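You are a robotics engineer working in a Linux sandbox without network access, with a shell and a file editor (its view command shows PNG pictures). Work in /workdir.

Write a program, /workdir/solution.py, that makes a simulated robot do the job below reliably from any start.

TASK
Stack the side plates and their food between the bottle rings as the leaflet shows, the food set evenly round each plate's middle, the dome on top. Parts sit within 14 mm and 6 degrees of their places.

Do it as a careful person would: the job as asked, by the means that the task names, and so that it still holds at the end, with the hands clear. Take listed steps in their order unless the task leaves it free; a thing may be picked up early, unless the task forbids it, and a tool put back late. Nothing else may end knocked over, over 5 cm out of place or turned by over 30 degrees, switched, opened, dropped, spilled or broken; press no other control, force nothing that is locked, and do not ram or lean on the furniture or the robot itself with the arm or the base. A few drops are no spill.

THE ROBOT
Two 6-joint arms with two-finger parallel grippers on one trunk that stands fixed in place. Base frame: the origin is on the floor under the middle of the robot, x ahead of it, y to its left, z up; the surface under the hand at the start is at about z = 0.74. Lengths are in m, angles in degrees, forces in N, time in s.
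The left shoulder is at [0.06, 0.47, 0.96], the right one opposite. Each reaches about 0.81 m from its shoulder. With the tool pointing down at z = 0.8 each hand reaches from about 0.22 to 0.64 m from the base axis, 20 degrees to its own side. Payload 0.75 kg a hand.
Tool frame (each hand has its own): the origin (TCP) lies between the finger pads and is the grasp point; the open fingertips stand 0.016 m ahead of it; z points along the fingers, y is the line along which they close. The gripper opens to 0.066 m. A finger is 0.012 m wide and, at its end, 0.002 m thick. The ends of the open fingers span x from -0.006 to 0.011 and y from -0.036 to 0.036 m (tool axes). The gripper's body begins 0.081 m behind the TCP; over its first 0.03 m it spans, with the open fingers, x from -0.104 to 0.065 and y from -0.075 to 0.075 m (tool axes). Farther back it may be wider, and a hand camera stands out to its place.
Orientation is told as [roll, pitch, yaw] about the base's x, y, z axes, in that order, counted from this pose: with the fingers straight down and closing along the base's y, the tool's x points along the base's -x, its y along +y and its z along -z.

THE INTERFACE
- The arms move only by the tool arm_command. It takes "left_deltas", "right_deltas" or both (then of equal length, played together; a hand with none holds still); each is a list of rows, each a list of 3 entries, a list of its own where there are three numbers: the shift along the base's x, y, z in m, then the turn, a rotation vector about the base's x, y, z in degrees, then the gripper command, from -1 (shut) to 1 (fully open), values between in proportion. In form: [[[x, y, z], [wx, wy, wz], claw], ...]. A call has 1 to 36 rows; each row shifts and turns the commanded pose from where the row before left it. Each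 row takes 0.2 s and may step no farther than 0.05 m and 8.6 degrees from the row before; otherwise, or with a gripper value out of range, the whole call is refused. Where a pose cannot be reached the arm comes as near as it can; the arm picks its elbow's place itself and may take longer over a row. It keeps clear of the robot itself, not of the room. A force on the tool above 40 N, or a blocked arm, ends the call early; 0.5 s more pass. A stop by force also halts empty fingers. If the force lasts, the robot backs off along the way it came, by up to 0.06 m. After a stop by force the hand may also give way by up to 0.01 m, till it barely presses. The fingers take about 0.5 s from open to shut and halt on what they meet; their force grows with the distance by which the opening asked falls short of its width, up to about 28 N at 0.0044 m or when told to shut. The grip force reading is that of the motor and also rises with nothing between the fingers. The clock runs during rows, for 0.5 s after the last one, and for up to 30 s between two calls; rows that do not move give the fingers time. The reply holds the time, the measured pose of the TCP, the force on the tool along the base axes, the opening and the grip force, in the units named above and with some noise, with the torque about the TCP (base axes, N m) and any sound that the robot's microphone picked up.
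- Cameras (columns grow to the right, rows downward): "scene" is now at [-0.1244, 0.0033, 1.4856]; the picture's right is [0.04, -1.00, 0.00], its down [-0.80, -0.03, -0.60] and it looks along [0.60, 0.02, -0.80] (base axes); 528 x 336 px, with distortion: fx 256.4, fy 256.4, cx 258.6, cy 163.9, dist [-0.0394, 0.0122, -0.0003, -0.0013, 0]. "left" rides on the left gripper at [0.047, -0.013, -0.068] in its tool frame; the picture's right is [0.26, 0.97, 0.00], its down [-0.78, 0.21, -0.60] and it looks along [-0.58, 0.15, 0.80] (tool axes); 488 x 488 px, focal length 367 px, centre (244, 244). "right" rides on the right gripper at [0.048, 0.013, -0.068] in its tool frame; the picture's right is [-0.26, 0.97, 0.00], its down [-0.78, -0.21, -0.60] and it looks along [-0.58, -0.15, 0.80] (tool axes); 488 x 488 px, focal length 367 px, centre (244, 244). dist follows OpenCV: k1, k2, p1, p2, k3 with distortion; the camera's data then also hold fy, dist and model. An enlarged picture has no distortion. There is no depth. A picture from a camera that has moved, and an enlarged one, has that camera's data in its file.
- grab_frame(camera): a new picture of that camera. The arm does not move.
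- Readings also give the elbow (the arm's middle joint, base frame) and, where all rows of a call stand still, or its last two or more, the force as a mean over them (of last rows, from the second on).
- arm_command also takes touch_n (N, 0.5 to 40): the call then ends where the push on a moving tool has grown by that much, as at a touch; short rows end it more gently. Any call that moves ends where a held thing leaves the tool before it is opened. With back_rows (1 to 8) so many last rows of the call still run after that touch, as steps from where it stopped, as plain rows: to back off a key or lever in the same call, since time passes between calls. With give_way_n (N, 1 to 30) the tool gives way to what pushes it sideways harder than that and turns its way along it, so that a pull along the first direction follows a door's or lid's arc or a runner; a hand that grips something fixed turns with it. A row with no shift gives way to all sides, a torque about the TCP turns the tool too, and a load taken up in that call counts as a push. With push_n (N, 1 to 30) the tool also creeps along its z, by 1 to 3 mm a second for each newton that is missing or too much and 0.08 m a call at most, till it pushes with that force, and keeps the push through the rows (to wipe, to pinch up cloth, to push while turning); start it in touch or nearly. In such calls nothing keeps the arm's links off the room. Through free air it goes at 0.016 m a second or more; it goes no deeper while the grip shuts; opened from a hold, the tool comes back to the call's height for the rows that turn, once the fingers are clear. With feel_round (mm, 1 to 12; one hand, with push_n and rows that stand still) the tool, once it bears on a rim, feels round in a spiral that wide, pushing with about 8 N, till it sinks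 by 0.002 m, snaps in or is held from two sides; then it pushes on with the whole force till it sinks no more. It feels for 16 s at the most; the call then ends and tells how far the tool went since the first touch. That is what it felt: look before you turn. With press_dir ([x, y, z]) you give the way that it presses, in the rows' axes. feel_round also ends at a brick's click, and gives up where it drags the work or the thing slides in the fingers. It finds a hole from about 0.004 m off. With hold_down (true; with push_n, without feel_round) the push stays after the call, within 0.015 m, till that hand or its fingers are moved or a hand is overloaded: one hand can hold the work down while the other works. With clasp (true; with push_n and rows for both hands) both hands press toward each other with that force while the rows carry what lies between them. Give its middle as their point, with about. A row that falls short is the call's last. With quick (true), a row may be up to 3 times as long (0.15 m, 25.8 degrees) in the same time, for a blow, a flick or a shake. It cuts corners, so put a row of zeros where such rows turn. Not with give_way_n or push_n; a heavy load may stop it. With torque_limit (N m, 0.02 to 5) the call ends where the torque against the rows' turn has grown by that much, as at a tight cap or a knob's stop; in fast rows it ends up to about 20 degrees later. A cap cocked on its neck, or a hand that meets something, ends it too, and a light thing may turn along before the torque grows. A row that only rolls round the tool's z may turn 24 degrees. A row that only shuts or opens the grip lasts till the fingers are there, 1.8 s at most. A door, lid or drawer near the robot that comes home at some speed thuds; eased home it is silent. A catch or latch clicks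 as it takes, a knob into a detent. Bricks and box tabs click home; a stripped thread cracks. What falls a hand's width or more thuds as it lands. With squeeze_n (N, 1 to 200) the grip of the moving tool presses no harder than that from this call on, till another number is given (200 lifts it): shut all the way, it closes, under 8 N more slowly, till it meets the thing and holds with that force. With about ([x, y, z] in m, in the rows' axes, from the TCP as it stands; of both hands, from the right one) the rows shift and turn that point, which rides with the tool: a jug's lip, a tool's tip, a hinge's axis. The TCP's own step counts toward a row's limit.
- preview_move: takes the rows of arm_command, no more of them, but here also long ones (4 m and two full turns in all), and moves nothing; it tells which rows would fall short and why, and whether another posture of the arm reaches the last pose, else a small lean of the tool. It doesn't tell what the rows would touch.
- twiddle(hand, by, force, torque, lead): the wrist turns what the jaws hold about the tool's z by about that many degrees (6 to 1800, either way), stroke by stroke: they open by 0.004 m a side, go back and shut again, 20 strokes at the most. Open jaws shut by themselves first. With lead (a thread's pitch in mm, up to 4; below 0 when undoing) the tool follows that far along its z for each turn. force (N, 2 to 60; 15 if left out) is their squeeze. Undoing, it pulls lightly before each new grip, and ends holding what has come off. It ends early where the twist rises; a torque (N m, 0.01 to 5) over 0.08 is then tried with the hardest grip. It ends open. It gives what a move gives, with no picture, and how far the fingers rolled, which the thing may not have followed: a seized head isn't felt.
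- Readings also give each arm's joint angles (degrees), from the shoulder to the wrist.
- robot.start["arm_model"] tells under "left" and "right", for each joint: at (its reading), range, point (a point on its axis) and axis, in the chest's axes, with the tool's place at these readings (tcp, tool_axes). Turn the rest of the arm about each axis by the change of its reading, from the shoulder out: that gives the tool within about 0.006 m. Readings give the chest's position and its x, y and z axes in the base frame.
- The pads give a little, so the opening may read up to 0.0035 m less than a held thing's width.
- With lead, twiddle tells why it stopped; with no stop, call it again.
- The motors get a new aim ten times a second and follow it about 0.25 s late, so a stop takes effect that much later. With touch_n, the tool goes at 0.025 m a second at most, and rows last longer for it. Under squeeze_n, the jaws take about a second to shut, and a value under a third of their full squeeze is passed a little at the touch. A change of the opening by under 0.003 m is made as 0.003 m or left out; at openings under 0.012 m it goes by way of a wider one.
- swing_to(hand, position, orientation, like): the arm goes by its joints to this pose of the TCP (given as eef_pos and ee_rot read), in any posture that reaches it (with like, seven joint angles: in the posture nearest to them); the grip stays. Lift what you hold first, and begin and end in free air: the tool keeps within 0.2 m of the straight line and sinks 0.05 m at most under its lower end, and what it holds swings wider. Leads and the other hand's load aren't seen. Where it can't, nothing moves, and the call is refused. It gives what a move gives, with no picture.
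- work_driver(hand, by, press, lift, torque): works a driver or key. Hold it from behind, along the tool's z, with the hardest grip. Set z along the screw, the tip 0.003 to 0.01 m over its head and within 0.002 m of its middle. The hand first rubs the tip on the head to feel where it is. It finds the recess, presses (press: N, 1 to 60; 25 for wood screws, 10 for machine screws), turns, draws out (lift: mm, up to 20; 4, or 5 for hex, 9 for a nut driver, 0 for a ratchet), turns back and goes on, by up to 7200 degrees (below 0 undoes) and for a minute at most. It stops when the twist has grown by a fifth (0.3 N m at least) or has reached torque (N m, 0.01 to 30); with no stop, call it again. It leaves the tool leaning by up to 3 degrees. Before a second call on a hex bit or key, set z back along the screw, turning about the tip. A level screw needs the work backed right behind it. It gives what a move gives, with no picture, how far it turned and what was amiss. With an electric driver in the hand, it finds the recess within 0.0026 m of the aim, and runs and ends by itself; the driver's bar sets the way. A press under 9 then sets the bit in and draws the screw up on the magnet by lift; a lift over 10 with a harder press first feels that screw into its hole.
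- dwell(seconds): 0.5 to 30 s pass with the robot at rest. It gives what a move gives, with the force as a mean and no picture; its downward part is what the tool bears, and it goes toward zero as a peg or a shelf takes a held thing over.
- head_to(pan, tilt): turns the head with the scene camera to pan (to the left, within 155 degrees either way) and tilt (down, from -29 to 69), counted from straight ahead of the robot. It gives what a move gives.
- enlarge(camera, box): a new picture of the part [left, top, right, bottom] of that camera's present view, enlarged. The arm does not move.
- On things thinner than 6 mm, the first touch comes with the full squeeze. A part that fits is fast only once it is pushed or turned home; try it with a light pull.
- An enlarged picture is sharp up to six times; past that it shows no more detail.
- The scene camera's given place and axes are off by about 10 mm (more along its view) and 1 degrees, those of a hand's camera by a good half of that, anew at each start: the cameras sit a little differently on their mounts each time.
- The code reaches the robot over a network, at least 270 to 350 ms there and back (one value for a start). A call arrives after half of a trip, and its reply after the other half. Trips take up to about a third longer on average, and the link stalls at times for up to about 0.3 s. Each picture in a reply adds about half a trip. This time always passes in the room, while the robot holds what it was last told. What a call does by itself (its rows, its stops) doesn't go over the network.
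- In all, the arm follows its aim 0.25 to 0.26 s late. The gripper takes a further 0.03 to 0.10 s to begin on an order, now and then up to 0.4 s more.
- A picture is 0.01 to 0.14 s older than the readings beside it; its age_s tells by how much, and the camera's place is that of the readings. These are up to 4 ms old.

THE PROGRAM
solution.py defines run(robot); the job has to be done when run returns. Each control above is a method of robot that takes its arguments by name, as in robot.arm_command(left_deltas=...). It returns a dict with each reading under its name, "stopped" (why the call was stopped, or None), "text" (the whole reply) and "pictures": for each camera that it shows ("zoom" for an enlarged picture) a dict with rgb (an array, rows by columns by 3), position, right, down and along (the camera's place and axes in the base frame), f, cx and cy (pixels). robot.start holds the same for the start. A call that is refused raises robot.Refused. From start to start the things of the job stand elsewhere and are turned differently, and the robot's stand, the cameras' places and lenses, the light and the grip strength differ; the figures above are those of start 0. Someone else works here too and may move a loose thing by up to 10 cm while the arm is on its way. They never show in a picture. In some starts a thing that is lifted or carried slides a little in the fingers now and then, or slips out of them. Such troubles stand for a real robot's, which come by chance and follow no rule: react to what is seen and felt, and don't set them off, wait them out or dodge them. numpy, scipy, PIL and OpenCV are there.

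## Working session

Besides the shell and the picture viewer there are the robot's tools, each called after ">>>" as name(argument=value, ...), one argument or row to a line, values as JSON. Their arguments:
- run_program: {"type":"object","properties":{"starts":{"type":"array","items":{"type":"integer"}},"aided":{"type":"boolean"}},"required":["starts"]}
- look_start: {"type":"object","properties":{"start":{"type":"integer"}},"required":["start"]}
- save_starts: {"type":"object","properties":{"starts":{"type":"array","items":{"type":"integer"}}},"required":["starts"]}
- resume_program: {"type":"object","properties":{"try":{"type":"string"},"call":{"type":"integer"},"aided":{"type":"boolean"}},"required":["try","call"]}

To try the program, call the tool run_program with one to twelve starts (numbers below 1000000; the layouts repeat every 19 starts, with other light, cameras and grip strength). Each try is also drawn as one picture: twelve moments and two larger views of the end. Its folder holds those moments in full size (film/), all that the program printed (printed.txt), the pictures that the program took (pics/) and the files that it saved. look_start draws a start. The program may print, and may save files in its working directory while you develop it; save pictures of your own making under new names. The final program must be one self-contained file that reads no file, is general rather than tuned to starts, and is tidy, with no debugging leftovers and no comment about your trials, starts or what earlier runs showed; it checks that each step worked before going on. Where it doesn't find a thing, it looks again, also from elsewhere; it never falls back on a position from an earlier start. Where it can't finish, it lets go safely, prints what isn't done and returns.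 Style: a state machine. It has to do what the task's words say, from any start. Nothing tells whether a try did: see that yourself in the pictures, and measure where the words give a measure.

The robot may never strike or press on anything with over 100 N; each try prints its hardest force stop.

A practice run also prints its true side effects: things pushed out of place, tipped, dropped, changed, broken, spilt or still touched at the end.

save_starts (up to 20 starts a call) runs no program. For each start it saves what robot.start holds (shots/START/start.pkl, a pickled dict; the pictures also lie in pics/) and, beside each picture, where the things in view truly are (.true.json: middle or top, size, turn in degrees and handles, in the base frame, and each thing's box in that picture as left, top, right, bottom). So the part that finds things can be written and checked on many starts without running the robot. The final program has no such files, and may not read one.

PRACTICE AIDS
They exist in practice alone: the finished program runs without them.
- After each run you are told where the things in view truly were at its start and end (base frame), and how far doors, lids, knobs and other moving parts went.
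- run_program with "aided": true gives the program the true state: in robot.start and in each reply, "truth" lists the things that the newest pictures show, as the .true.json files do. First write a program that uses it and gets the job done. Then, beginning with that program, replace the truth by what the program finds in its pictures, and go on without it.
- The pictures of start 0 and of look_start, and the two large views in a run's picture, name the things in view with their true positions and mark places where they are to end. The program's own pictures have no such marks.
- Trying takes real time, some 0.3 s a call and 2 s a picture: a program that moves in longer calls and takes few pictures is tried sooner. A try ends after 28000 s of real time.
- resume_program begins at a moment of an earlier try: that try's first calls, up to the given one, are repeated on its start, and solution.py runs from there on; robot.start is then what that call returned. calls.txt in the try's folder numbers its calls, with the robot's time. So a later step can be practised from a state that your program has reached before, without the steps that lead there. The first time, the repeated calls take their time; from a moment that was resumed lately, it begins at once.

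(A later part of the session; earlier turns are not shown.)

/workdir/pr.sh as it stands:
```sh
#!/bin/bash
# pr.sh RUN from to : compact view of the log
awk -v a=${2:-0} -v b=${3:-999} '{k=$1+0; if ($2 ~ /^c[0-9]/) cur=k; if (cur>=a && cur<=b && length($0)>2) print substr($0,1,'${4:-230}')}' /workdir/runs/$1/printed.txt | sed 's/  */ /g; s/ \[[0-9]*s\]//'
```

>>> run_program(
  starts=[38,42,44,45,46,49],
  aided=true,
)

```text
start 38: the program ran to its end; ended at 1594 s after 815 calls; force stops 0; side effects: none; picture: runs/016_start38/film.png
truly, at the start (base frame, m): navy side plate middle [0.574, -0.143, 0.75], turned -88.0 degrees; pale blue side plate middle [0.58, 0.109, 0.75], turned -91.0 degrees; patterned side plate middle [0.69, -0.382, 0.75], turned -89.0 degrees; bottle ring middle [0.46, 0.328, 0.77], turned -84.0 degrees; bottle ring middle [0.372, 0.134, 0.77], turned -93.0 degrees; bottle dome middle [0.447, -0.439, 0.792], turned 107.0 degrees; apple piece middle [0.407, -0.063, 0.764], turned -94.0 degrees; apple piece middle [0.351, -0.065, 0.764], turned -94.0 degrees; apple piece middle [0.412, -0.148, 0.764], turned -88.0 degrees; brownie middle [0.299, -0.131, 0.758], turned 86.0 degrees; brownie middle [0.433, -0.294, 0.76], turned -157.0 degrees; mini pepper middle [0.354, -0.215, 0.761], turned 5.0 degrees; mini pepper middle [0.311, -0.295, 0.752], turned 112.0 degrees; snack board middle [0.381, -0.154, 0.745], turned -88.0 degrees
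truly, at the end (base frame, m): navy side plate middle [0.531, -0.619, 0.75], turned 170.0 degrees; pale blue side plate middle [0.53, -0.62, 0.816], turned 152.0 degrees; patterned side plate middle [0.529, -0.619, 0.882], turned -139.0 degrees; bottle ring middle [0.533, -0.621, 0.842], turned 179.0 degrees; bottle ring middle [0.533, -0.621, 0.776], turned 92.0 degrees; bottle dome middle [0.534, -0.622, 0.93], turned 90.0 degrees; apple piece middle [0.53, -0.589, 0.76], turned -179.0 degrees; apple piece middle [0.507, -0.635, 0.76], turned -60.0 degrees; brownie middle [0.508, -0.62, 0.825], turned 90.0 degrees; mini pepper middle [0.552, -0.62, 0.889], turned -90.0 degrees; mini pepper middle [0.515, -0.621, 0.889], turned 91.0 degrees
 y0 t0/0) open 5.0 F[-11.  -2.   4.] [0s]
136 c667 lift     patt(1 3 -6 y0 t5/1) open 4.8 F[ 4.  2. -9.] [0s]
137 c670 carry    patt(-1 1 -2 y0 t2/3) open 5.0 F[-2.  1. -1.] [1s]
138 c675 set_down patt(-0 0 1 y0 t0/0) open 16.8 goal-err patt(-2 1 0 y0 t0/0) F[ 0. -0. -6.] [0s]
139 c681 check    patt(-1 -1 -0 y0 t0/0) open 65.8 s0.61 goal-err patt(-2 1 0 y0 t0/0) [0s]
140 c684 survey   n=14  [1s]
141 c689 decide   right pepper cost 0.3 w27/43 to [ 54.9 -62.   88.9] [1s]
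142 c689 approach pepp(-3 2 0 y-1 t0/5) open 65.8 s0.84 [1s]
143 c697 grip     pepp(-3 1 0 y-1 t0/5) open 26.9 F[-0. -0.  1.] [0s]
144 c703 lift     pepp(-3 1 -0 y-1 t1/5) open 26.9 F[-0. -1. -6.] [0s]
145 c706 carry    pepp(-3 2 -0 y-1 t0/5) open 26.9 F[-14.   5.  -2.] [0s]
146 c709 set_down pepp(-4 2 -3 y0 t1/5) open 38.9 goal-err pepp(-3 0 -0 y0 t0/5) F[ 0. -0. -6.] [0s]
147 c714 check    pepp(-2 1 0 y0 t0/5) open 66.1 s0.83 goal-err pepp(-3 0 -0 y0 t0/5) [0s]
148 c717 survey   n=14  [1s]
149 c722 decide   right pepper cost 3.6 w27/43 to [ 50.7 -62.   88.9] [0s]
150 c722 approach pepp(-3 1 -1 y-1 t0/39) open 66.1 s0.70 [2s]
approach: there is no sure grasp on the pepper
151 c736 recover  pepp(-3 1 -1 y-1 t0/39) open 66.1 [0s]
152 c738 survey   n=14  [1s]
153 c743 decide   right pepper cost 4.3 w27/43 to [ 50.7 -62.   88.9] [0s]
154 c743 approach pepp(-3 1 -1 y1 t0/39) open 66.1 s0.68 [1s]
155 c751 grip     pepp(-4 2 -2 y1 t0/39) open 28.6 F[5. 3. 1.] [0s]
156 c758 lift     pepp(-2 2 -1 y1 t16/39) open 28.6 F[ 3.  3. -5.] [0s]
157 c761 carry    pepp(-3 1 -1 y3 t0/24) open 28.6 F[-1.  0. -5.] [1s]
158 c765 set_down pepp(-7 1 -1 y-1 t0/5) open 40.6 goal-err pepp(-8 1 -0 y-1 t0/5) F[-1. -1. -5.] [0s]
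159 c771 check    pepp(-2 1 -0 y-1 t0/5) open 65.5 s0.72 goal-err pepp(-8 1 -0 y-1 t0/5) [0s]
160 c774 survey   n=14  [1s]
161 c779 decide   right dome cost 0.3 w41/57 to [ 52.8 -62.   93. ] [1s]
162 c779 approach dome(-3 1 1 y-0 t0/0) open 65.5 s0.83 [1s]
163 c788 grip     dome(-3 0 1 y-0 t0/0) open 38.9 F[ 2.  0. -1.] [0s]
164 c794 lift     dome(-3 1 1 y-1 t1/0) open 38.9 F[ 0. -1. -6.] [0s]
165 c797 carry    dome(-3 2 1 y-1 t0/1) open 38.9 F[-1.  0.  1.] [1s]
166 c801 set_down dome(-4 2 0 y0 t0/0) open 52.9 goal-err dome(-6 2 0 y0 t0/0) F[-15.   4.  -6.] [0s]
167 c807 check    dome(-4 2 0 y0 t0/0) open 65.8 s0.78 goal-err dome(-6 2 0 y0 t0/0) [0s]
168 c810 survey   n=14  [1s]
169 c815 decide   [0s]
The stack is complete.
170 c815 finish   [0s]
moves 22 mishaps 6 calls 816 sim 1592.3 real 1284

start 42: the program ran to its end; ended at 1257 s after 670 calls; force stops 0; side effects: none; picture: runs/016_start42/film.png
truly, at the start (base frame, m): navy side plate middle [0.591, 0.033, 0.75], turned -71.0 degrees; pale blue side plate middle [0.592, 0.299, 0.75], turned -77.0 degrees; patterned side plate middle [0.589, -0.245, 0.75], turned 77.0 degrees; bottle ring middle [0.385, 0.44, 0.77], turned -87.0 degrees; bottle ring middle [0.378, 0.214, 0.77], turned -89.0 degrees; bottle dome middle [0.379, -0.262, 0.792], turned -85.0 degrees; apple piece middle [0.412, 0.085, 0.764], turned -95.0 degrees; apple piece middle [0.356, 0.085, 0.764], turned -95.0 degrees; apple piece middle [0.414, 0.0, 0.764], turned -90.0 degrees; brownie middle [0.307, 0.007, 0.759], turned 91.0 degrees; brownie middle [0.415, -0.09, 0.763], turned -85.0 degrees; mini pepper middle [0.354, -0.065, 0.761], turned 4.0 degrees; mini pepper middle [0.354, -0.113, 0.761],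 turned 6.0 degrees; snack board middle [0.383, -0.005, 0.745], turned -90.0 degrees; stacking leaflet middle [0.851, 0.365, 0.873], turned -92.0 degrees
truly, at the end (base frame, m): navy side plate middle [0.474, -0.455, 0.75], turned 132.0 degrees; pale blue side plate middle [0.475, -0.455, 0.816], turned 177.0 degrees; patterned side plate middle [0.472, -0.452, 0.882], turned 38.0 degrees; bottle ring middle [0.474, -0.453, 0.776], turned -90.0 degrees; bottle ring middle [0.474, -0.455, 0.842], turned -90.0 degrees; bottle dome middle [0.475, -0.452, 0.93], turned -90.0 degrees; apple piece middle [0.449, -0.47, 0.76], turned -59.0 degrees; apple piece middle [0.474, -0.426, 0.76], turned -180.0 degrees; brownie middle [0.452, -0.456, 0.825], turned 90.0 degrees; mini pepper middle [0.451, -0.452, 0.889], turned 90.0 degrees; mini pepper middle [0.496, -0.453, 0.889], turned -90.0 degrees
   bott(-1 -4 0 y0 t0/0) open 65.7 s0.92 goal-err bott(-2 -3 0 y0 t0/0) [0s]
105 c523 survey   n=14  [1s]
106 c528 decide   right patterned plate cost 2.2 w4/20 to [ 47.3 -45.9  88.2] [0s]
107 c528 approach patt(0 -4 0 y0 t0/0) open 65.7 s0.83 [1s]
108 c536 grip     patt(1 -1 -1 y0 t0/1) open 4.0 F[-9. -7.  5.] [0s]
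109 c542 lift     patt(3 -2 -1 y0 t1/0) open 4.0 F[ 11.   9. -10.] [0s]
110 c545 carry    patt(1 -4 0 y0 t1/1) open 4.0 F[2. 1. 1.] [1s]
111 c549 set_down patt(1 -4 -0 y0 t1/0) open 16.0 goal-err patt(0 -7 0 y0 t0/0) F[-2. -1. -6.] [0s]
112 c556 check    patt(1 -4 -0 y0 t0/0) open 65.8 s0.68 goal-err patt(0 -7 0 y0 t0/0) [0s]
113 c559 survey   n=14  [1s]
114 c564 decide   right pepper cost 0.7 w27/43 to [ 49.5 -45.6  88.9] [1s]
115 c564 approach pepp(1 -3 -0 y-1 t0/5) open 65.8 s0.88 [1s]
116 c572 grip     pepp(2 -3 -0 y-0 t0/5) open 26.9 F[0. 0. 3.] [0s]
117 c577 lift     pepp(1 -2 -1 y-1 t1/5) open 26.9 F[-0. -2. -6.] [0s]
118 c580 carry    pepp(-1 -4 0 y-0 t1/5) open 26.9 F[-8. -1. -1.] [0s]
119 c584 set_down pepp(-1 -3 2 y-0 t0/5) open 38.9 goal-err pepp(-1 -3 -0 y0 t0/5) F[-1.  0. -5.] [0s]
120 c591 check    pepp(-1 -3 0 y-0 t0/5) open 65.9 s0.84 goal-err pepp(-1 -3 -0 y0 t0/5) [0s]
121 c594 survey   n=14  [1s]
122 c599 decide   right pepper cost 0.9 w27/43 to [ 45.3 -45.6  88.9] [1s]
123 c599 approach pepp(1 -2 -0 y-1 t0/5) open 65.9 s0.86 [1s]
124 c607 grip     pepp(1 -2 -0 y-1 t0/5) open 26.9 F[4. 4. 1.] [0s]
125 c615 lift     pepp(1 -3 0 y-1 t0/5) open 26.9 F[ 1.  0. -5.] [0s]
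126 c618 carry    pepp(-1 -4 1 y-1 t0/5) open 26.9 F[-1.  0.  2.] [1s]
127 c622 set_down pepp(0 -4 -2 y-0 t0/5) open 38.9 goal-err pepp(1 -4 -0 y0 t0/5) F[-1. -1. -6.] [0s]
128 c627 check    pepp(-1 -4 0 y-0 t0/5) open 65.9 s0.78 goal-err pepp(1 -4 -0 y0 t0/5) [0s]
129 c630 survey   n=14  [1s]
130 c635 decide   right dome cost 0.2 w41/57 to [ 47.4 -45.6  93. ] [1s]
131 c635 approach dome(0 -3 0 y-0 t0/0) open 65.9 s0.81 [1s]
132 c643 grip     dome(-1 -4 0 y-0 t0/0) open 39.9 F[4. 2. 1.] [0s]
133 c651 lift     dome(0 -3 1 y-0 t1/1) open 39.9 F[-0. -0. -6.] [0s]
134 c654 carry    dome(-1 -4 0 y-0 t0/0) open 39.9 F[2. 1. 4.] [1s]
135 c657 set_down dome(-2 -4 0 y-0 t0/0) open 52.9 goal-err dome(-1 -4 0 y0 t0/0) F[ 0.  0. -6.] [0s]
136 c662 check    dome(-1 -3 1 y0 t0/0) open 65.9 s0.79 goal-err dome(-1 -4 0 y0 t0/0) [0s]
137 c665 survey   n=14  [1s]
138 c670 decide   [0s]
The stack is complete.
139 c670 finish   [0s]
moves 17 mishaps 0 calls 671 sim 1254.9 real 1062

start 44: the program ran to its end; ended at 1142 s after 592 calls; force stops 0; side effects: none; picture: runs/016_start44/film.png
truly, at the start (base frame, m): navy side plate middle [0.589, -0.14, 0.75], turned 158.0 degrees; pale blue side plate middle [0.596, 0.133, 0.75], turned -85.0 degrees; patterned side plate middle [0.614, -0.435, 0.75], turned -20.0 degrees; bottle ring middle [0.394, 0.25, 0.77], turned -83.0 degrees; bottle ring middle [0.387, 0.076, 0.77], turned -83.0 degrees; bottle dome middle [0.39, -0.394, 0.792], turned -74.0 degrees; apple piece middle [0.394, -0.053, 0.764], turned -92.0 degrees; apple piece middle [0.338, -0.057, 0.764], turned -92.0 degrees; apple piece middle [0.402, -0.138, 0.764], turned -86.0 degrees; brownie middle [0.34, -0.142, 0.763], turned -86.0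 degrees; brownie middle [0.418, -0.265, 0.763], turned -106.0 degrees; mini pepper middle [0.346, -0.207, 0.761], turned 7.0 degrees; mini pepper middle [0.349, -0.255, 0.761], turned 10.0 degrees; snack board middle [0.371, -0.145, 0.745], turned -86.0 degrees
truly, at the end (base frame, m): navy side plate middle [0.441, -0.599, 0.75], turned 33.0 degrees; pale blue side plate middle [0.441, -0.6, 0.816], turned 147.0 degrees; patterned side plate middle [0.439, -0.599, 0.882], turned -62.0 degrees; bottle ring middle [0.443, -0.6, 0.842], turned -180.0 degrees; bottle ring middle [0.441, -0.598, 0.776], turned -180.0 degrees; bottle dome middle [0.441, -0.601, 0.93], turned -90.0 degrees; apple piece middle [0.417, -0.613, 0.76], turned -60.0 degrees; apple piece middle [0.442, -0.57, 0.76], turned 179.0 degrees; brownie middle [0.416, -0.598, 0.825], turned -91.0 degrees; mini pepper middle [0.42, -0.601, 0.889], turned 89.0 degrees; mini pepper middle [0.464, -0.602, 0.889], turned -90.0 degrees
[0s]
 88 c453 check    bott(1 -2 0 y0 t0/0) open 65.8 s0.88 goal-err bott(-1 0 0 y0 t0/0) [0s]
 89 c456 survey   n=14  [1s]
 90 c461 decide   right patterned plate cost 1.7 w4/20 to [ 44.1 -59.9  88.2] [0s]
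 91 c461 approach patt(4 -0 -0 y0 t0/0) open 65.8 s0.73 [1s]
 92 c469 grip     patt(3 2 -1 y0 t0/0) open 4.1 F[-4. -0.  4.] [0s]
 93 c473 lift     patt(2 1 0 y0 t1/1) open 3.8 F[  4.   3. -10.] [0s]
 94 c476 carry    patt(2 -0 2 y0 t1/1) open 3.8 F[-8. -1. -3.] [1s]
 95 c480 set_down patt(2 0 -0 y0 t0/0) open 15.6 goal-err patt(2 0 0 y0 t0/0) F[ 2. -0. -4.] [0s]
 96 c485 check    patt(3 -2 -0 y0 t0/0) open 66.0 s0.68 goal-err patt(2 0 0 y0 t0/0) [0s]
 97 c488 survey   n=14  [1s]
 98 c493 decide   right pepper cost 0.7 w27/43 to [ 46.3 -60.1  88.9] [1s]
 99 c493 approach pepp(0 -1 0 y-1 t0/5) open 66.0 s0.86 [1s]
100 c501 grip     pepp(-1 -1 0 y0 t0/5) open 26.6 F[-2. -1. -0.] [0s]
101 c507 lift     pepp(0 -1 1 y-0 t1/6) open 26.6 F[-0. -1. -7.] [0s]
102 c510 carry    pepp(1 -0 1 y0 t0/7) open 26.6 F[11. -3. -1.] [0s]
103 c513 set_down pepp(0 -0 1 y-0 t0/5) open 38.6 goal-err pepp(-1 1 -0 y0 t0/5) F[ 1. -0. -6.] [0s]
104 c520 check    pepp(1 -1 0 y-1 t0/5) open 65.8 s0.80 goal-err pepp(-1 1 -0 y0 t0/5) [0s]
105 c523 survey   n=14  [1s]
106 c528 decide   right pepper cost 0.7 w27/43 to [ 42.1 -60.1  88.9] [1s]
107 c528 approach pepp(-0 -1 0 y-1 t0/5) open 65.8 s0.85 [1s]
108 c536 grip     pepp(1 1 0 y0 t0/5) open 26.9 F[-1. -3.  1.] [0s]
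109 c540 lift     pepp(-1 -1 1 y0 t1/5) open 26.9 F[ 1.  2. -7.] [0s]
110 c543 carry    pepp(1 -2 2 y0 t0/10) open 26.9 F[ 4. -2.  2.] [1s]
111 c547 set_down pepp(1 -1 -0 y0 t0/5) open 38.9 goal-err pepp(1 -0 -0 y1 t0/5) F[-0.  0. -6.] [0s]
112 c552 check    pepp(1 -1 0 y0 t0/5) open 65.8 s0.80 goal-err pepp(1 -0 -0 y1 t0/5) [0s]
113 c555 survey   n=14  [1s]
114 c560 decide   right dome cost 0.2 w41/57 to [ 44.2 -60.1  93. ] [1s]
115 c560 approach dome(-0 -0 1 y0 t0/0) open 65.8 s0.83 [1s]
116 c568 grip     dome(1 -0 1 y0 t0/0) open 39.6 F[-2. -2.  2.] [0s]
117 c572 lift     dome(-0 -1 0 y0 t0/0) open 39.6 F[ 1. -1. -6.] [0s]
118 c575 carry    dome(2 -1 1 y1 t0/1) open 39.6 F[2. 1. 3.] [0s]
119 c578 set_down dome(1 -1 0 y0 t0/0) open 52.6 goal-err dome(1 -0 0 y0 t0/0) F[ 0. -1. -5.] [0s]
120 c584 check    dome(0 -0 1 y-1 t0/0) open 65.5 s0.77 goal-err dome(1 -0 0 y0 t0/0) [0s]
121 c587 survey   n=14  [1s]
122 c592 decide   [0s]
The stack is complete.
123 c592 finish   [0s]
moves 15 mishaps 0 calls 593 sim 1139.8 real 952

start 45: the program ran to its end; ended at 492 s after 208 calls; force stops 0; side effects: none; picture: runs/016_start45/film.png
truly, at the start (base frame, m): navy side plate middle [0.604, -0.098, 0.75], turned -92.0 degrees; pale blue side plate middle [0.588, 0.146, 0.75], turned -107.0 degrees; patterned side plate middle [0.687, -0.362, 0.75], turned -98.0 degrees; bottle ring middle [0.37, 0.277, 0.77], turned -93.0 degrees; bottle ring middle [0.385, 0.104, 0.77], turned -94.0 degrees; bottle dome middle [0.422, -0.398, 0.792], turned -97.0 degrees; apple piece middle [0.43, -0.047, 0.764], turned -98.0 degrees; apple piece middle [0.374, -0.044, 0.764], turned -98.0 degrees; apple piece middle [0.428, -0.132, 0.764], turned -93.0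 degrees; brownie middle [0.324, -0.108, 0.76], turned 175.0 degrees; brownie middle [0.437, -0.247, 0.763], turned 160.0 degrees; mini pepper middle [0.365, -0.194, 0.761], turned 1.0 degrees; mini pepper middle [0.342, -0.251, 0.761], turned 161.0 degrees; snack board middle [0.397, -0.135, 0.745], turned -92.0 degrees
truly, at the end (base frame, m): navy side plate middle [0.516, -0.601, 0.75], turned 150.0 degrees; pale blue side plate middle [0.588, 0.146, 0.75], turned -107.0 degrees; patterned side plate middle [0.687, -0.362, 0.75], turned -98.0 degrees; bottle ring middle [0.37, 0.277, 0.77], turned -93.0 degrees; bottle ring middle [0.385, 0.104, 0.77], turned -94.0 degrees; bottle dome middle [0.422, -0.398, 0.792], turned -97.0 degrees; apple piece middle [0.471, -0.645, 0.755], turned -51.0 degrees; apple piece middle [0.515, -0.572, 0.76], turned 180.0 degrees; apple piece middle [0.543, -0.616, 0.76], turned 59.0 degrees; brownie middle [0.324, -0.108, 0.76], turned 176.0 degrees; brownie middle [0.437, -0.247, 0.763], turned 160.0 degrees; mini pepper middle [0.365, -0.194, 0.761], turned 1.0 degrees; mini pepper middle [0.342, -0.25, 0.761], turned 161.0 degrees
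] [0s]
  8 c87  check    navy(6 6 0 y0 t0/0) open 66.1 s0.82 goal-err navy(5 5 0 y0 t0/0) [0s]
  9 c90  survey   n=14 navy(6 6 0 y0 t0/0) patt(5 8 -0 y0 t0/0) bott(-4 7 -0 y0 t0/0) [1s]
 10 c95  decide   right apple piece cost 0.7 w28/44 to [ 54.8 -60.9  75.9] [1s]
 11 c95  approach appl(1 6 -0 y0 t0/0) open 66.1 s0.77 [1s]
 12 c104 grip     appl(4 6 -0 y-1 t0/1) open 26.6 F[4. 2. 2.] [0s]
 13 c110 lift     appl(1 7 -1 y1 t1/0) open 26.6 F[ 2.  0. -6.] [0s]
 14 c113 carry    appl(5 6 0 y1 t0/1) open 26.6 F[-5.  2.  2.] [0s]
 15 c118 set_down appl(7 6 -1 y1 t0/0) open 39.5 goal-err appl(6 7 -1 y1 t0/0) F[ 8. -2. -5.] [0s]
 16 c123 check    appl(6 7 -0 y-1 t0/0) open 65.5 s0.87 goal-err appl(6 7 -1 y1 t0/0) [0s]
 17 c126 survey   n=14 navy(6 6 0 y0 t0/0) patt(5 8 -0 y0 t0/0) bott(-4 7 -0 y0 t0/0) appl(6 7 -0 y-1 t0/0) [1s]
 18 c131 decide   right apple piece cost 0.8 w28/44 to [ 52.2 -56.4  75.9] [0s]
 19 c131 approach appl(-0 4 -1 y0 t0/0) open 65.5 s0.73 [1s]
 20 c139 grip     appl(1 3 -1 y0 t0/0) open 26.9 F[-2. -5.  3.] [0s]
 21 c146 lift     appl(-0 5 -1 y-0 t1/1) open 26.9 F[ 1.  0. -6.] [0s]
 22 c149 carry    appl(5 5 -0 y-0 t0/0) open 26.9 F[-2.  1.  2.] [0s]
 23 c154 set_down appl(6 8 -1 y-0 t0/0) open 35.8 goal-err appl(7 8 -1 y0 t0/0) F[ 0.  0. -5.] [0s]
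 24 c159 check    appl(6 6 -0 y-0 t0/0) open 65.8 s0.86 goal-err appl(7 8 -1 y0 t0/0) [0s]
 25 c162 survey   n=14 bott(-4 7 -0 y0 t0/0) [1s]
 26 c167 decide   right apple piece cost 1.6 w28/44 to [ 49.6 -60.9  75.9] [0s]
 27 c167 approach appl(-0 6 -0 y0 t0/0) open 65.8 s0.72 [1s]
 28 c175 grip     appl(1 6 -0 y0 t0/0) open 26.6 F[-10. -11.   2.] [0s]
 29 c180 lift     appl(-0 6 -1 y-1 t1/0) open 26.6 F[ 1. -0. -5.] [0s]
 30 c183 carry    appl(-88 531 29 y82 t1/0) open 0.0 F[-1.  0. -0.] [0s]
carry: stopped in row 30 (right hand): the held thing left the tool; the commanded pose is now the measured one
 31 c184 recover  appl(-12 -30 -0 y120 t1/0) open 40.0 [0s]
 32 c186 survey   n=14 bott(-4 7 -0 y0 t0/0) ?appl(-12 -30 -0 y120 t1/0) [1s]
 33 c194 decide   [0s]
 34 c194 inspect  appl(-12 -30 -0 y120 t1/0) -> appl(2 2 0 y-179 t116/132) s0.90  [12s]
 35 c204 survey   n=14 pale(-1 9 0 y0 t0/0) bott(-4 7 -0 y0 t0/0) [1s]
 36 c208 decide   [8s]
Not done (no hand can bring the apple piece to its place). Still to be stacked: apple piece, bottle ring, pale blue plate, brownie, brownie, bottle ring, patterned plate, pepper, pepper, dome.
 37 c208 finish   [0s]
moves 4 mishaps 1 calls 209 sim 478.9 real 437

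start 46: the program ran to its end; ended at 507 s after 209 calls; force stops 0; side effects: none; picture: runs/016_start46/film.png
truly, at the start (base frame, m): navy side plate middle [0.591, -0.129, 0.75], turned -94.0 degrees; pale blue side plate middle [0.585, 0.11, 0.75], turned -72.0 degrees; patterned side plate middle [0.605, -0.494, 0.75], turned -15.0 degrees; bottle ring middle [0.495, 0.329, 0.77], turned -75.0 degrees; bottle ring middle [0.368, 0.099, 0.77], turned -91.0 degrees; bottle dome middle [0.39, -0.438, 0.792], turned -86.0 degrees; apple piece middle [0.412, -0.065, 0.764], turned -95.0 degrees; apple piece middle [0.356, -0.065, 0.764], turned -95.0 degrees; apple piece middle [0.477, -0.323, 0.754], turned -87.0 degrees; brownie middle [0.404, -0.145, 0.763], turned -176.0 degrees; brownie middle [0.584, -0.275, 0.753], turned -71.0 degrees; mini pepper middle [0.354, -0.215, 0.761], turned 4.0 degrees; mini pepper middle [0.339, -0.272, 0.761], turned -34.0 degrees; snack board middle [0.383, -0.155, 0.745], turned -90.0 degrees
truly, at the end (base frame, m): navy side plate middle [0.424, -0.625, 0.75], turned 138.0 degrees; pale blue side plate middle [0.585, 0.11, 0.75], turned -72.0 degrees; patterned side plate middle [0.605, -0.494, 0.75], turned -15.0 degrees; bottle ring middle [0.495, 0.329, 0.77], turned -75.0 degrees; bottle ring middle [0.368, 0.099, 0.77], turned -91.0 degrees; bottle dome middle [0.39, -0.438, 0.792], turned -86.0 degrees; apple piece middle [0.424, -0.595, 0.76], turned -180.0 degrees; apple piece middle [0.451, -0.64, 0.76], turned 60.0 degrees; apple piece middle [0.519, -0.576, 0.756], turned 137.0 degrees; brownie middle [0.404, -0.145, 0.763], turned -176.0 degrees; brownie middle [0.584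, -0.275, 0.753], turned -71.0 degrees; mini pepper middle [0.354, -0.215, 0.761], turned 4.0 degrees; mini pepper middle [0.339, -0.272, 0.761], turned -34.0 degrees
y0 t1/0) open 4.9 F[  8.   7. -10.] [0s]
  6 c78  carry    navy(-1 -3 0 y0 t1/1) open 4.9 F[-12.   2.  -1.] [1s]
  7 c83  set_down navy(1 -4 0 y0 t0/0) open 16.7 goal-err navy(1 -2 0 y0 t0/0) F[-1. -1. -6.] [0s]
  8 c89  check    navy(-1 -2 0 y0 t0/0) open 65.9 s0.86 goal-err navy(1 -2 0 y0 t0/0) [0s]
  9 c92  survey   n=14  [1s]
 10 c97  decide   right apple piece cost 0.6 w28/44 to [ 44.9 -64.2  75.9] [1s]
 11 c97  approach appl(-2 -1 0 y-1 t0/0) open 65.9 s0.82 [1s]
 12 c105 grip     appl(0 -1 0 y0 t0/0) open 26.8 F[ 0. -0.  4.] [0s]
 13 c109 lift     appl(-1 -1 -1 y-1 t1/1) open 26.8 F[ 1. -0. -6.] [0s]
 14 c112 carry    appl(-48 251 25 y134 t1/92) open 0.0 F[ 1. -1. -0.] [0s]
carry: stopped in row 9 (right hand): the held thing left the tool; the commanded pose is now the measured one
 15 c114 recover  appl(-6 -10 18 y-38 t1/92) open 40.0 [0s]
 16 c116 survey   n=14 ?appl(-6 -10 18 y-38 t1/92) [1s]
 17 c123 decide   [0s]
 18 c123 inspect  appl(-6 -10 18 y-38 t1/92) -> appl(1 2 -1 y179 t150/92) s0.83  [12s]
 19 c133 survey   n=14  [1s]
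 20 c137 decide   right apple piece cost 0.6 w28/44 to [ 44.9 -64.2  75.9] [1s]
 21 c137 approach appl(-2 -1 -1 y-1 t0/0) open 66.1 s0.76 [1s]
 22 c145 grip     appl(1 -1 -1 y0 t0/0) open 26.6 F[ 9.  8. -0.] [0s]
 23 c152 lift     appl(-2 -1 -1 y1 t0/0) open 26.6 F[ 4.  4. -5.] [0s]
 24 c155 carry    appl(-2 -2 -0 y1 t1/0) open 26.6 F[1. 0. 4.] [1s]
 25 c160 set_down appl(0 -3 0 y0 t1/0) open 39.6 goal-err appl(-2 -2 -1 y0 t0/0) F[ 8. -4. -4.] [0s]
 26 c165 check    appl(-2 -2 0 y-1 t0/0) open 65.5 s0.87 goal-err appl(-2 -2 -1 y0 t0/0) [0s]
 27 c168 survey   n=14  [1s]
 28 c173 decide   right apple piece cost 0.8 w28/44 to [ 42.3 -59.7  75.9] [1s]
 29 c173 approach appl(-2 -1 -0 y-1 t0/0) open 65.5 s0.75 [1s]
 30 c181 grip     appl(-2 -1 -0 y-1 t0/0) open 27.2 F[6. 4. 4.] [0s]
 31 c187 lift     appl(-1 -0 -1 y-1 t0/1) open 27.2 F[ 1. -0. -6.] [0s]
 32 c190 carry    appl(-1 -3 -1 y-1 t1/1) open 27.2 F[-1.  0.  2.] [0s]
 33 c194 set_down appl(-1 -2 -0 y0 t0/0) open 40.1 goal-err appl(-1 -2 -1 y0 t0/0) F[ 1.  1. -5.] [0s]
 34 c201 check    appl(-1 -2 0 y-0 t0/0) open 66.1 s0.86 goal-err appl(-1 -2 -1 y0 t0/0) [0s]
 35 c204 survey   n=14  [1s]
 36 c209 decide   [4s]
Not done (no hand can bring the apple piece to its place). Still to be stacked: apple piece, bottle ring, pale blue plate, brownie, brownie, bottle ring, patterned plate, pepper, pepper, dome.
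 37 c209 finish   [0s]
moves 4 mishaps 1 calls 210 sim 505.0 real 446

start 49: the program ran to its end; ended at 1520 s after 580 calls; force stops 0; side effects: none; picture: runs/016_start49/film.png
truly, at the start (base frame, m): navy side plate middle [0.551, -0.148, 0.75], turned -92.0 degrees; pale blue side plate middle [0.532, 0.102, 0.75], turned -78.0 degrees; patterned side plate middle [0.581, -0.468, 0.75], turned -84.0 degrees; bottle ring middle [0.326, 0.228, 0.77], turned -88.0 degrees; bottle ring middle [0.322, 0.011, 0.77], turned -95.0 degrees; bottle dome middle [0.337, -0.56, 0.792], turned -48.0 degrees; apple piece middle [0.363, -0.116, 0.764], turned -96.0 degrees; apple piece middle [0.307, -0.116, 0.764], turned -96.0 degrees; apple piece middle [0.365, -0.201, 0.764], turned -90.0 degrees; brownie middle [0.288, -0.194, 0.763], turned 56.0 degrees; brownie middle [0.365, -0.291, 0.763], turned -85.0 degrees; mini pepper middle [0.568, -0.304, 0.751], turned 11.0 degrees; mini pepper middle [0.294, -0.277, 0.761], turned 87.0 degrees; snack board middle [0.333, -0.205, 0.745], turned -90.0 degrees
truly, at the end (base frame, m): navy side plate middle [0.552, -0.546, 0.75], turned -123.0 degrees; pale blue side plate middle [0.532, 0.102, 0.75], turned -78.0 degrees; patterned side plate middle [0.692, -0.73, 0.75], turned -23.0 degrees; bottle ring middle [0.326, 0.228, 0.77], turned -88.0 degrees; bottle ring middle [0.322, 0.011, 0.77], turned -95.0 degrees; bottle dome middle [0.337, -0.56, 0.792], turned -48.0 degrees; apple piece middle [0.363, -0.116, 0.764], turned -96.0 degrees; apple piece middle [0.306, -0.115, 0.764], turned -94.0 degrees; apple piece middle [0.356, -0.2, 0.764], turned -89.0 degrees; brownie middle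 [0.288, -0.194, 0.763], turned 56.0 degrees; brownie middle [0.363, -0.292, 0.763], turned -83.0 degrees; mini pepper middle [0.623, -0.345, 0.751], turned 89.0 degrees; mini pepper middle [0.294, -0.277, 0.761], turned 87.0 degrees
.9 F[-1. -1. -0.] [0s]
 85 c485 lift     appl(-2 -1 -0 y-1 t0/0) open 0.0 F[1. 1. 0.] [0s]
lift: stopped in row 4 (right hand): the held thing left the tool; the commanded pose is now the measured one
 86 c486 recover  appl(0 -1 -0 y-0 t1/0) open 39.9 [0s]
 87 c488 survey   n=14 pale(-3 4 0 y0 t0/0) bott(-4 5 -0 y-0 t0/0) dome(1 -6 0 y1 t0/0) ?appl(0 -1 -0 y-0 t1/0) appl(4 -4 -8 y-2 t5/0) [1s]
 88 c495 decide   [0s]
 89 c495 inspect  appl(0 -1 -0 y-0 t1/0) -> appl(0 -1 -0 y-0 t1/0) s0.42 REMOVED [11s]
 90 c504 survey   n=13 bott(-4 5 -0 y-0 t0/0) dome(1 -6 0 y1 t0/0) appl(4 -4 -8 y-2 t5/0) patt(4 -1 -0 y0 t0/0) [3s]
 91 c508 decide   [0s]
 92 c508 search   n=14 bott(-4 5 -0 y-0 t0/0) dome(1 -6 0 y1 t0/0) appl(4 -4 -8 y-2 t5/0) patt(4 -1 -0 y0 t0/0) ?appl(-10 20 -0 y52 t0/0) [1s]
 93 c511 survey   n=14 bott(-4 5 -0 y-0 t0/0) dome(1 -6 0 y1 t0/0) appl(4 -4 -8 y-2 t5/0) patt(4 -1 -0 y0 t0/0) ?appl(-10 20 -0 y52 t0/0) [1s]
 94 c515 decide   [0s]
 95 c515 inspect  appl(-10 20 -0 y52 t0/0) -> appl(-10 20 -0 y52 t0/0) s0.49 REMOVED [11s]
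 96 c525 survey   n=13 bott(-4 5 -0 y-0 t0/0) dome(1 -6 0 y1 t0/0) appl(4 -4 -8 y-2 t5/0) [4s]
 97 c529 decide   [0s]
 98 c529 search   n=14 bott(-4 5 -0 y-0 t0/0) dome(1 -6 0 y1 t0/0) appl(4 -4 -8 y-2 t5/0) ?appl(4 0 -1 y-1 t0/0) [15s]
 99 c543 survey   n=14 bott(-4 5 -0 y-0 t0/0) dome(1 -6 0 y1 t0/0) appl(4 -4 -8 y-2 t5/0) ?appl(4 0 -1 y-1 t0/0) [1s]
100 c547 decide   [0s]
101 c547 inspect  appl(4 0 -1 y-1 t0/0) -> appl(4 0 -1 y-1 t0/0) s0.49 REMOVED [12s]
102 c556 survey   n=13 bott(-4 5 -0 y-0 t0/0) dome(1 -6 0 y1 t0/0) appl(4 -4 -8 y-2 t5/0) [4s]
103 c560 decide   [0s]
104 c560 search   n=14 bott(-4 5 -0 y-0 t0/0) dome(1 -6 0 y1 t0/0) appl(4 -4 -8 y-2 t5/0) patt(4 -1 -0 y0 t0/0) ?appl(-3 1 -1 y-1 t0/0) [1s]
105 c563 survey   n=14 bott(-4 5 -0 y-0 t0/0) dome(1 -6 0 y1 t0/0) appl(4 -4 -8 y-2 t5/0) patt(4 -1 -0 y0 t0/0) ?appl(-3 1 -1 y-1 t0/0) [1s]
106 c567 decide   [0s]
107 c567 inspect  appl(-3 1 -1 y-1 t0/0) -> appl(-3 1 -1 y-1 t0/0) s0.48 REMOVED [12s]
108 c576 survey   n=13 bott(-4 5 -0 y-0 t0/0) dome(1 -6 0 y1 t0/0) appl(4 -4 -8 y-2 t5/0) [3s]
109 c580 decide   [0s]
110 c580 search   n=13 bott(-4 5 -0 y-0 t0/0) dome(1 -6 0 y1 t0/0) appl(4 -4 -8 y-2 t5/0) [0s]
Not done (not found: apple piece). Still to be stacked: apple piece, apple piece, apple piece, bottle ring, pale blue plate, brownie, brownie, bottle ring, patterned plate, pepper, pepper, dome.
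111 c580 finish   [0s]
moves 8 mishaps 8 calls 581 sim 1506.2 real 1178
```

```bash
cd /workdir && sed -n 20,32p v/mem.txt; ./pr.sh 016_start49 0 86 210; cat sv.py
```

```text
Mem:            3984        1591        2161          13         477        2392
260444 19.5 python3.13 254876 16.9 python3.13 250240 16.6 python3.13 
05:41:04
Mem:            3984        1601        2147          13         481        2383
261040 18.4 python3.13 255644 15.2 python3.13 250904 15.6 python3.13 
05:41:49
Mem:            3984        1597        2144          13         488        2387
261696 17.4 python3.13 256084 17.5 python3.13 251612 15.2 python3.13 
05:42:34
Mem:            3984        1601        2144          13         485        2383
262128 16.2 python3.13 256504 15.9 python3.13 252260 14.2 python3.13 
05:43:19
Mem:            3984        1595        2140          13         495        2389
 0 c0 start
 1 c6 calibrate n=14 pale(-3 9 0 y0 t0/0) patt(-3 6 0 y0 t0/0) navy(-4 8 -0 y0 t0/0) bott(-4 8 -0 y-1 t0/0) bott(-4 10 -0 y-0 t0/0) dome(-4 4 -0 y0 t0/0) boar(-14 6 -0 y1 t0/0) pepp(-19 10 -0 y-0 t0/5)
 left [0. 0. 0. 0. 0. 0. 0. 0. 0. 0. 0. 0. 0. 0. 0. 0. 0. 0.]
 right [0. 0. 0. 0. 0. 0. 0. 0. 0. 0. 0. 0. 0. 0. 0. 0. 0. 0.]
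 head [-5.8 -0.9 22.1 0.6 -0.2 -0.2]
calibrate: too few pictures of the left hand fit the things on the table
 2 c9 recover
 3 c9 start
 4 c11 calibrate n=14 pale(-3 4 0 y0 t0/0) navy(-1 2 0 y0 t0/0) patt(2 -2 0 y0 t0/0) bott(-4 5 -0 y-0 t0/0) bott(-2 2 0 y-0 t0/0) dome(1 -6 0 y1 t0/0) boar -
 left [ 0.3 0.1 -0. -0.1 1.5 -1.1 0.8 2.5 1.7 0. 0.1 0. -2.5 3. -1.2 -0.1 0.4 -0.2]
 right [ 1.1 0.6 -0.6 -2. -0.4 -2.8 -0.5 -0.8 -3.3 -0.8 0. 0.1 -9.9 1.2 0.3 0. 1. 0.2]
 head [-2.2 -4. 27. 0.2 0.1 0. ]
 5 c70 decide right navy plate cost 1.8 w4/20 to [ 50.5 -68.3 75. ]
 6 c70 approach navy(-1 2 0 y0 t0/0) open 65.9 s0.81
 7 c85 grip navy(0 -1 -1 y0 t0/1) open 3.6 F[-0. 0. -2.]
 8 c91 lift navy(3 0 -4 y0 t9/9) open 4.2 F[ 7. 3. -8.]
 9 c94 carry navy(67 34 5 y0 t9/2) open 0.0 F[ 3. 1. -0.]
carry: stopped in row 22 (right hand): the held thing left the tool; the commanded pose is now the measured one
 10 c95 recover navy(-47 -15 39 y0 t7/2) open 16.0
 11 c97 survey n=14 ?navy(-47 -15 39 y0 t7/2) bott(-4 5 -0 y-0 t0/0) dome(1 -6 0 y1 t0/0)
 12 c104 decide
 13 c104 inspect navy(-47 -15 39 y0 t7/2) -> navy(1 1 -4 y0 t0/2) s0.68
 14 c113 survey n=14 bott(-4 5 -0 y-0 t0/0) dome(1 -6 0 y1 t0/0)
 15 c117 decide right navy plate cost 2.3 w4/20 to [ 50.5 -68.3 75. ]
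 16 c117 approach navy(-1 1 -0 y0 t2/2) open 65.9 s0.84
 17 c128 grip navy(-2 -1 -0 y0 t2/2) open 3.6 F[-6. -2. 2.]
 18 c134 lift navy(0 0 -1 y0 t10/10) open 4.2 F[ 4. 0. -9.]
 19 c137 carry navy(16 20 9 y0 t10/4) open 0.0 F[-3. -0. -1.]
carry: stopped in row 18 (right hand): the held thing left the tool; the commanded pose is now the measured one
 20 c138 recover navy(-56 -4 35 y0 t9/4) open 16.0
 21 c140 survey n=14 ?navy(-56 -4 35 y0 t9/4) bott(-4 5 -0 y-0 t0/0) dome(1 -6 0 y1 t0/0)
 22 c147 decide
 23 c147 inspect navy(-56 -4 35 y0 t9/4) -> navy(-1 -6 -6 y0 t0/4) s0.62
 24 c156 survey n=14 navy(-1 -6 -6 y0 t0/4) bott(-4 5 -0 y-0 t0/0) dome(1 -6 0 y1 t0/0)
 25 c160 decide right navy plate cost 3.2 w4/14 to [ 50.5 -68.3 75. ]
 26 c160 approach navy(1 -1 -3 y0 t3/4) open 65.9 s0.83
approach: there is no sure grasp on the navy plate
 27 c177 recover navy(1 -1 -3 y0 t3/4) open 65.9
 28 c179 survey n=14 bott(-4 5 -0 y-0 t0/0) dome(1 -6 0 y1 t0/0)
 29 c186 decide right navy plate cost 2.2 w4/20 to [ 50.5 -68.3 75. ]
 30 c186 approach navy(-3 1 2 y0 t4/4) open 65.9 s0.86
approach: there is no sure grasp on the navy plate
 31 c205 recover navy(-3 1 2 y0 t4/4) open 65.9
 32 c207 survey n=14 bott(-4 5 -0 y-0 t0/0) dome(1 -6 0 y1 t0/0)
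 33 c213 decide right navy plate cost 1.9 w4/20 to [ 50.5 -68.3 75. ]
 34 c213 approach navy(-0 0 -1 y0 t3/4) open 65.9 s0.84
 35 c230 grip navy(-4 -3 -2 y0 t3/4) open 4.6 F[2. 0. 0.]
 36 c235 lift navy(0 -0 -1 y0 t10/10) open 5.5 F[ 0. -1. -10.]
 37 c238 carry navy(4 11 8 y0 t10/4) open 0.0 F[-3. -0. -1.]
carry: stopped in row 15 (right hand): the held thing left the tool; the commanded pose is now the measured one
 38 c239 recover navy(-29 -4 35 y0 t9/4) open 17.0
 39 c241 survey n=14 ?navy(-29 -4 35 y0 t9/4) bott(-4 5 -0 y-0 t0/0) dome(1 -6 0 y1 t0/0) ?appl(7 -0 -0 y-3 t0/0)
 40 c248 decide
 41 c248 inspect navy(-29 -4 35 y0 t9/4) -> navy(1 -1 -5 y0 t4/4) s0.90
 42 c256 survey n=14 navy(1 -1 -5 y0 t4/4) bott(-4 5 -0 y-0 t0/0) dome(1 -6 0 y1 t0/0) ?appl(7 -0 -0 y-3 t0/0)
 43 c260 decide
 44 c260 inspect appl(7 -0 -0 y-3 t0/0) -> appl(3 -4 -8 y-2 t5/0) s0.73
 45 c270 survey n=14 pale(-3 4 0 y0 t0/0) navy(1 -1 -5 y0 t4/4) bott(-4 5 -0 y-0 t0/0) dome(1 -6 0 y1 t0/0) appl(3 -4 -8 y-2 t5/0)
 46 c274 decide right navy plate cost 2.1 w4/20 to [ 50.5 -68.3 75. ]
 47 c274 approach navy(-9 2 10 y0 t7/4) open 65.5 s0.89
 48 c288 grip navy(-5 5 10 y0 t7/4) open 3.6 F[2. 3. 3.]
 49 c294 lift navy(-0 5 24 y0 t7/12) open 3.8 F[ 0. 1. -10.]
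 50 c297 carry navy(8 17 20 y0 t7/0) open 0.0 F[ 1. -0. 1.]
carry: stopped in row 9 (right hand): the held thing left the tool; the commanded pose is now the measured one
 51 c311 recover navy(-17 4 10 y0 t7/0) open 16.0
 52 c313 survey n=14 ?navy(-17 4 10 y0 t7/0) ?patt(-109 260 0 y0 t0/0) dome(1 -6 0 y1 t0/0) appl(4 -4 -8 y-2 t5/0) ?pepp(-54 41 -0 y-78 t0/5)
 53 c320 decide
 54 c320 inspect patt(-109 260 0 y0 t0/0) -> patt(-109 260 0 y0 t0/0) s0.09 REMOVED
 55 c330 survey n=14 ?navy(-17 4 10 y0 t7/0) bott(-4 5 -0 y-0 t0/0) dome(1 -6 0 y1 t0/0) appl(4 -4 -8 y-2 t5/0) ?pepp(-54 41 -0 y-78 t0/5) ?patt(7 -6 -0 y0 t0/0)
 56 c334 decide
 57 c334 inspect patt(7 -6 -0 y0 t0/0) -> patt(7 -6 -0 y0 t0/0) s0.55 REMOVED
 58 c342 survey n=13 ?navy(-17 4 10 y0 t7/0) dome(1 -6 0 y1 t0/0) appl(4 -4 -8 y-2 t5/0) ?pepp(-54 41 -0 y-78 t0/5)
 59 c346 decide
 60 c346 inspect navy(-17 4 10 y0 t7/0) -> navy(3 -4 0 y0 t0/0) s0.68
 61 c356 survey n=13 navy(3 -4 0 y0 t0/0) bott(-4 5 -0 y-0 t0/0) dome(1 -6 0 y1 t0/0) appl(4 -4 -8 y-2 t5/0) ?pepp(-54 41 -0 y-78 t0/5)
 62 c360 decide
 63 c360 inspect pepp(-54 41 -0 y-78 t0/5) -> pepp(-54 41 -0 y-78 t0/5) s0.59 REMOVED
 64 c369 survey n=13 navy(3 -4 0 y0 t0/0) bott(-4 5 -0 y-0 t0/0) dome(1 -6 0 y1 t0/0) appl(4 -4 -8 y-2 t5/0) ?pepp(1 -1 -0 y0 t0/5)
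 65 c373 decide
 66 c373 inspect pepp(1 -1 -0 y0 t0/5) -> pepp(-1 -0 0 y1 t0/5) s0.61
 67 c383 survey n=13 navy(3 -4 0 y0 t0/0) bott(-4 5 -0 y-0 t0/0) dome(1 -6 0 y1 t0/0) appl(4 -4 -8 y-2 t5/0)
 68 c387 decide
 69 c387 search n=14 navy(3 -4 0 y0 t0/0) bott(-4 5 -0 y-0 t0/0) dome(1 -6 0 y1 t0/0) appl(4 -4 -8 y-2 t5/0) ?patt(9 -4 8 y0 t6/0)
 70 c416 survey n=14 navy(3 -4 0 y0 t0/0) bott(-4 5 -0 y-0 t0/0) dome(1 -6 0 y1 t0/0) appl(4 -4 -8 y-2 t5/0) ?patt(9 -4 8 y0 t6/0)
 71 c420 decide
 72 c420 inspect patt(9 -4 8 y0 t6/0) -> patt(4 -1 -0 y0 t0/0) s0.60
 73 c429 survey n=14 navy(3 -4 0 y0 t0/0) bott(-4 5 -0 y-0 t0/0) dome(1 -6 0 y1 t0/0) appl(4 -4 -8 y-2 t5/0) patt(4 -1 -0 y0 t0/0)
 74 c433 decide right navy plate cost 1.8 w4/20 to [ 55.3 -54.7 75. ]
 75 c433 approach navy(3 -7 0 y0 t0/0) open 65.9 s0.56
 76 c441 grip navy(8 -1 -1 y0 t0/1) open 4.6 F[ 8. -2. 1.]
 77 c448 lift navy(0 -2 1 y0 t3/1) open 4.6 F[ 2. -1. -10.]
 78 c451 carry navy(0 -0 -1 y0 t1/4) open 4.6 F[-11. -2. -1.]
 79 c454 set_down navy(1 -2 0 y0 t0/0) open 16.6 goal-err navy(1 -1 0 y0 t0/0) F[10. 2. -4.]
 80 c461 check navy(3 -3 0 y0 t0/0) open 65.7 s0.64 goal-err navy(1 -1 0 y0 t0/0)
 81 c464 survey n=14 bott(-4 5 -0 y-0 t0/0) dome(1 -6 0 y1 t0/0) appl(4 -4 -8 y-2 t5/0) patt(4 -1 -0 y0 t0/0)
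 82 c469 decide right apple piece cost 0.8 w28/44 to [ 58.1 -56.4 75.9]
 83 c469 approach appl(-3 -1 -0 y1 t0/0) open 65.7 s0.61
 84 c477 grip appl(-2 -1 -0 y0 t0/1) open 19.9 F[-1. -1. -0.]
 85 c485 lift appl(-2 -1 -0 y-1 t0/0) open 0.0 F[1. 1. 0.]
lift: stopped in row 4 (right hand): the held thing left the tool; the commanded pose is now the measured one
 86 c486 recover appl(0 -1 -0 y-0 t1/0) open 39.9
"sv.py run k1,k2..: replay states and draw the close views with the resulting belief"
from rp import *
def capture(j):
    got=[]; f=j.close_views
    def g(*a,**k): v=f(*a,**k); got.append(v); return v
    j.close_views=g; return got
def crop(view,things,t,size=440,pad=1.5,mask=True):
    p=view.project(t.skin()[::9]); c=(p.min(0)+p.max(0))/2; h=max((p.max(0)-p.min(0)).max()*pad/2,30); h=min(h,260)
    H,W=view.clear.shape; c=np.clip(c,np.minimum(h,[W/2,H/2]),np.maximum([W-h,H-h],[W/2,H/2]))
    k=size/(2*h); im=draw(view,things,k,mask); x,y=((c-h)*k).astype(int).clip(0)
    return np.ascontiguousarray(im[y:y+size,x:x+size])
def main():
  ims=[];lab=[]
  for spec in sys.argv[1:]:
    d,ks=spec.split(':'); r=Replay(d)
    for k in eval('['+ks+']'):
        j=r.job(k); got=capture(j); t=j.move.thing; n=r.snaps[k]['state']
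        try: getattr(j,n)()
        except Mishap as e:
            print(k,e)
            if j.holding: t.place(j.move.arm.tool@inverse(j.move.hold))
        print(k,n,t.shape.name,r.err(t),[np.round(agreement([v],t),2) for v in got[-1]])
        for v in got[-1]: ims.append(crop(v,[t],t)); lab.append(f'{k} {n}')
  mont(ims,4,'v/o.png',None,lab)
_R={}
def case(c):
    "(replay, job after the state, last close views, thing) of a logged state"
    d,k=c[:2]
    if d not in _R: _R[d]=Replay(d)
    r=_R[d]; j=r.job(k+1); t=j.move.thing
    i=max(i for i in range(r.i) if r.replies[i]['call']=='grab_frame')
    j.body.read(next(q for q in r.replies[:i][::-1] if 'left_width' in q)); r.i=i
    return r,j,j.close_views(t.pose),t
def cases(name,states=('approach','check')):
    return [c for c in pickle.load(open('/workdir/cases.pkl','rb')) if name in c[3] and c[2] in states]
if __name__=='__main__': main()
```

```bash
cd /workdir && python3 sv.py 016_start49:6,8,75,83
```

```text
6 approach navy plate [-0.9  1.9  0.   0.   0.   0. ] [array([0.31, 0.26]), array([0.94, 0.96])]
8 lift navy plate [ 2.7  0.2 -3.7  0.   8.8  9. ] [array([0.55, 0.04]), array([0.93, 0.9 ])]
75 approach navy plate [ 3.1 -7.   0.1  0.   0.2  0. ] [array([0.03, 0.34]), array([0.81, 0.7 ])]
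83 approach apple piece [-2.7 -0.7 -0.5  1.4  0.   0. ] [array([0.62, 1.  ]), array([0.56, 0.62])]
```

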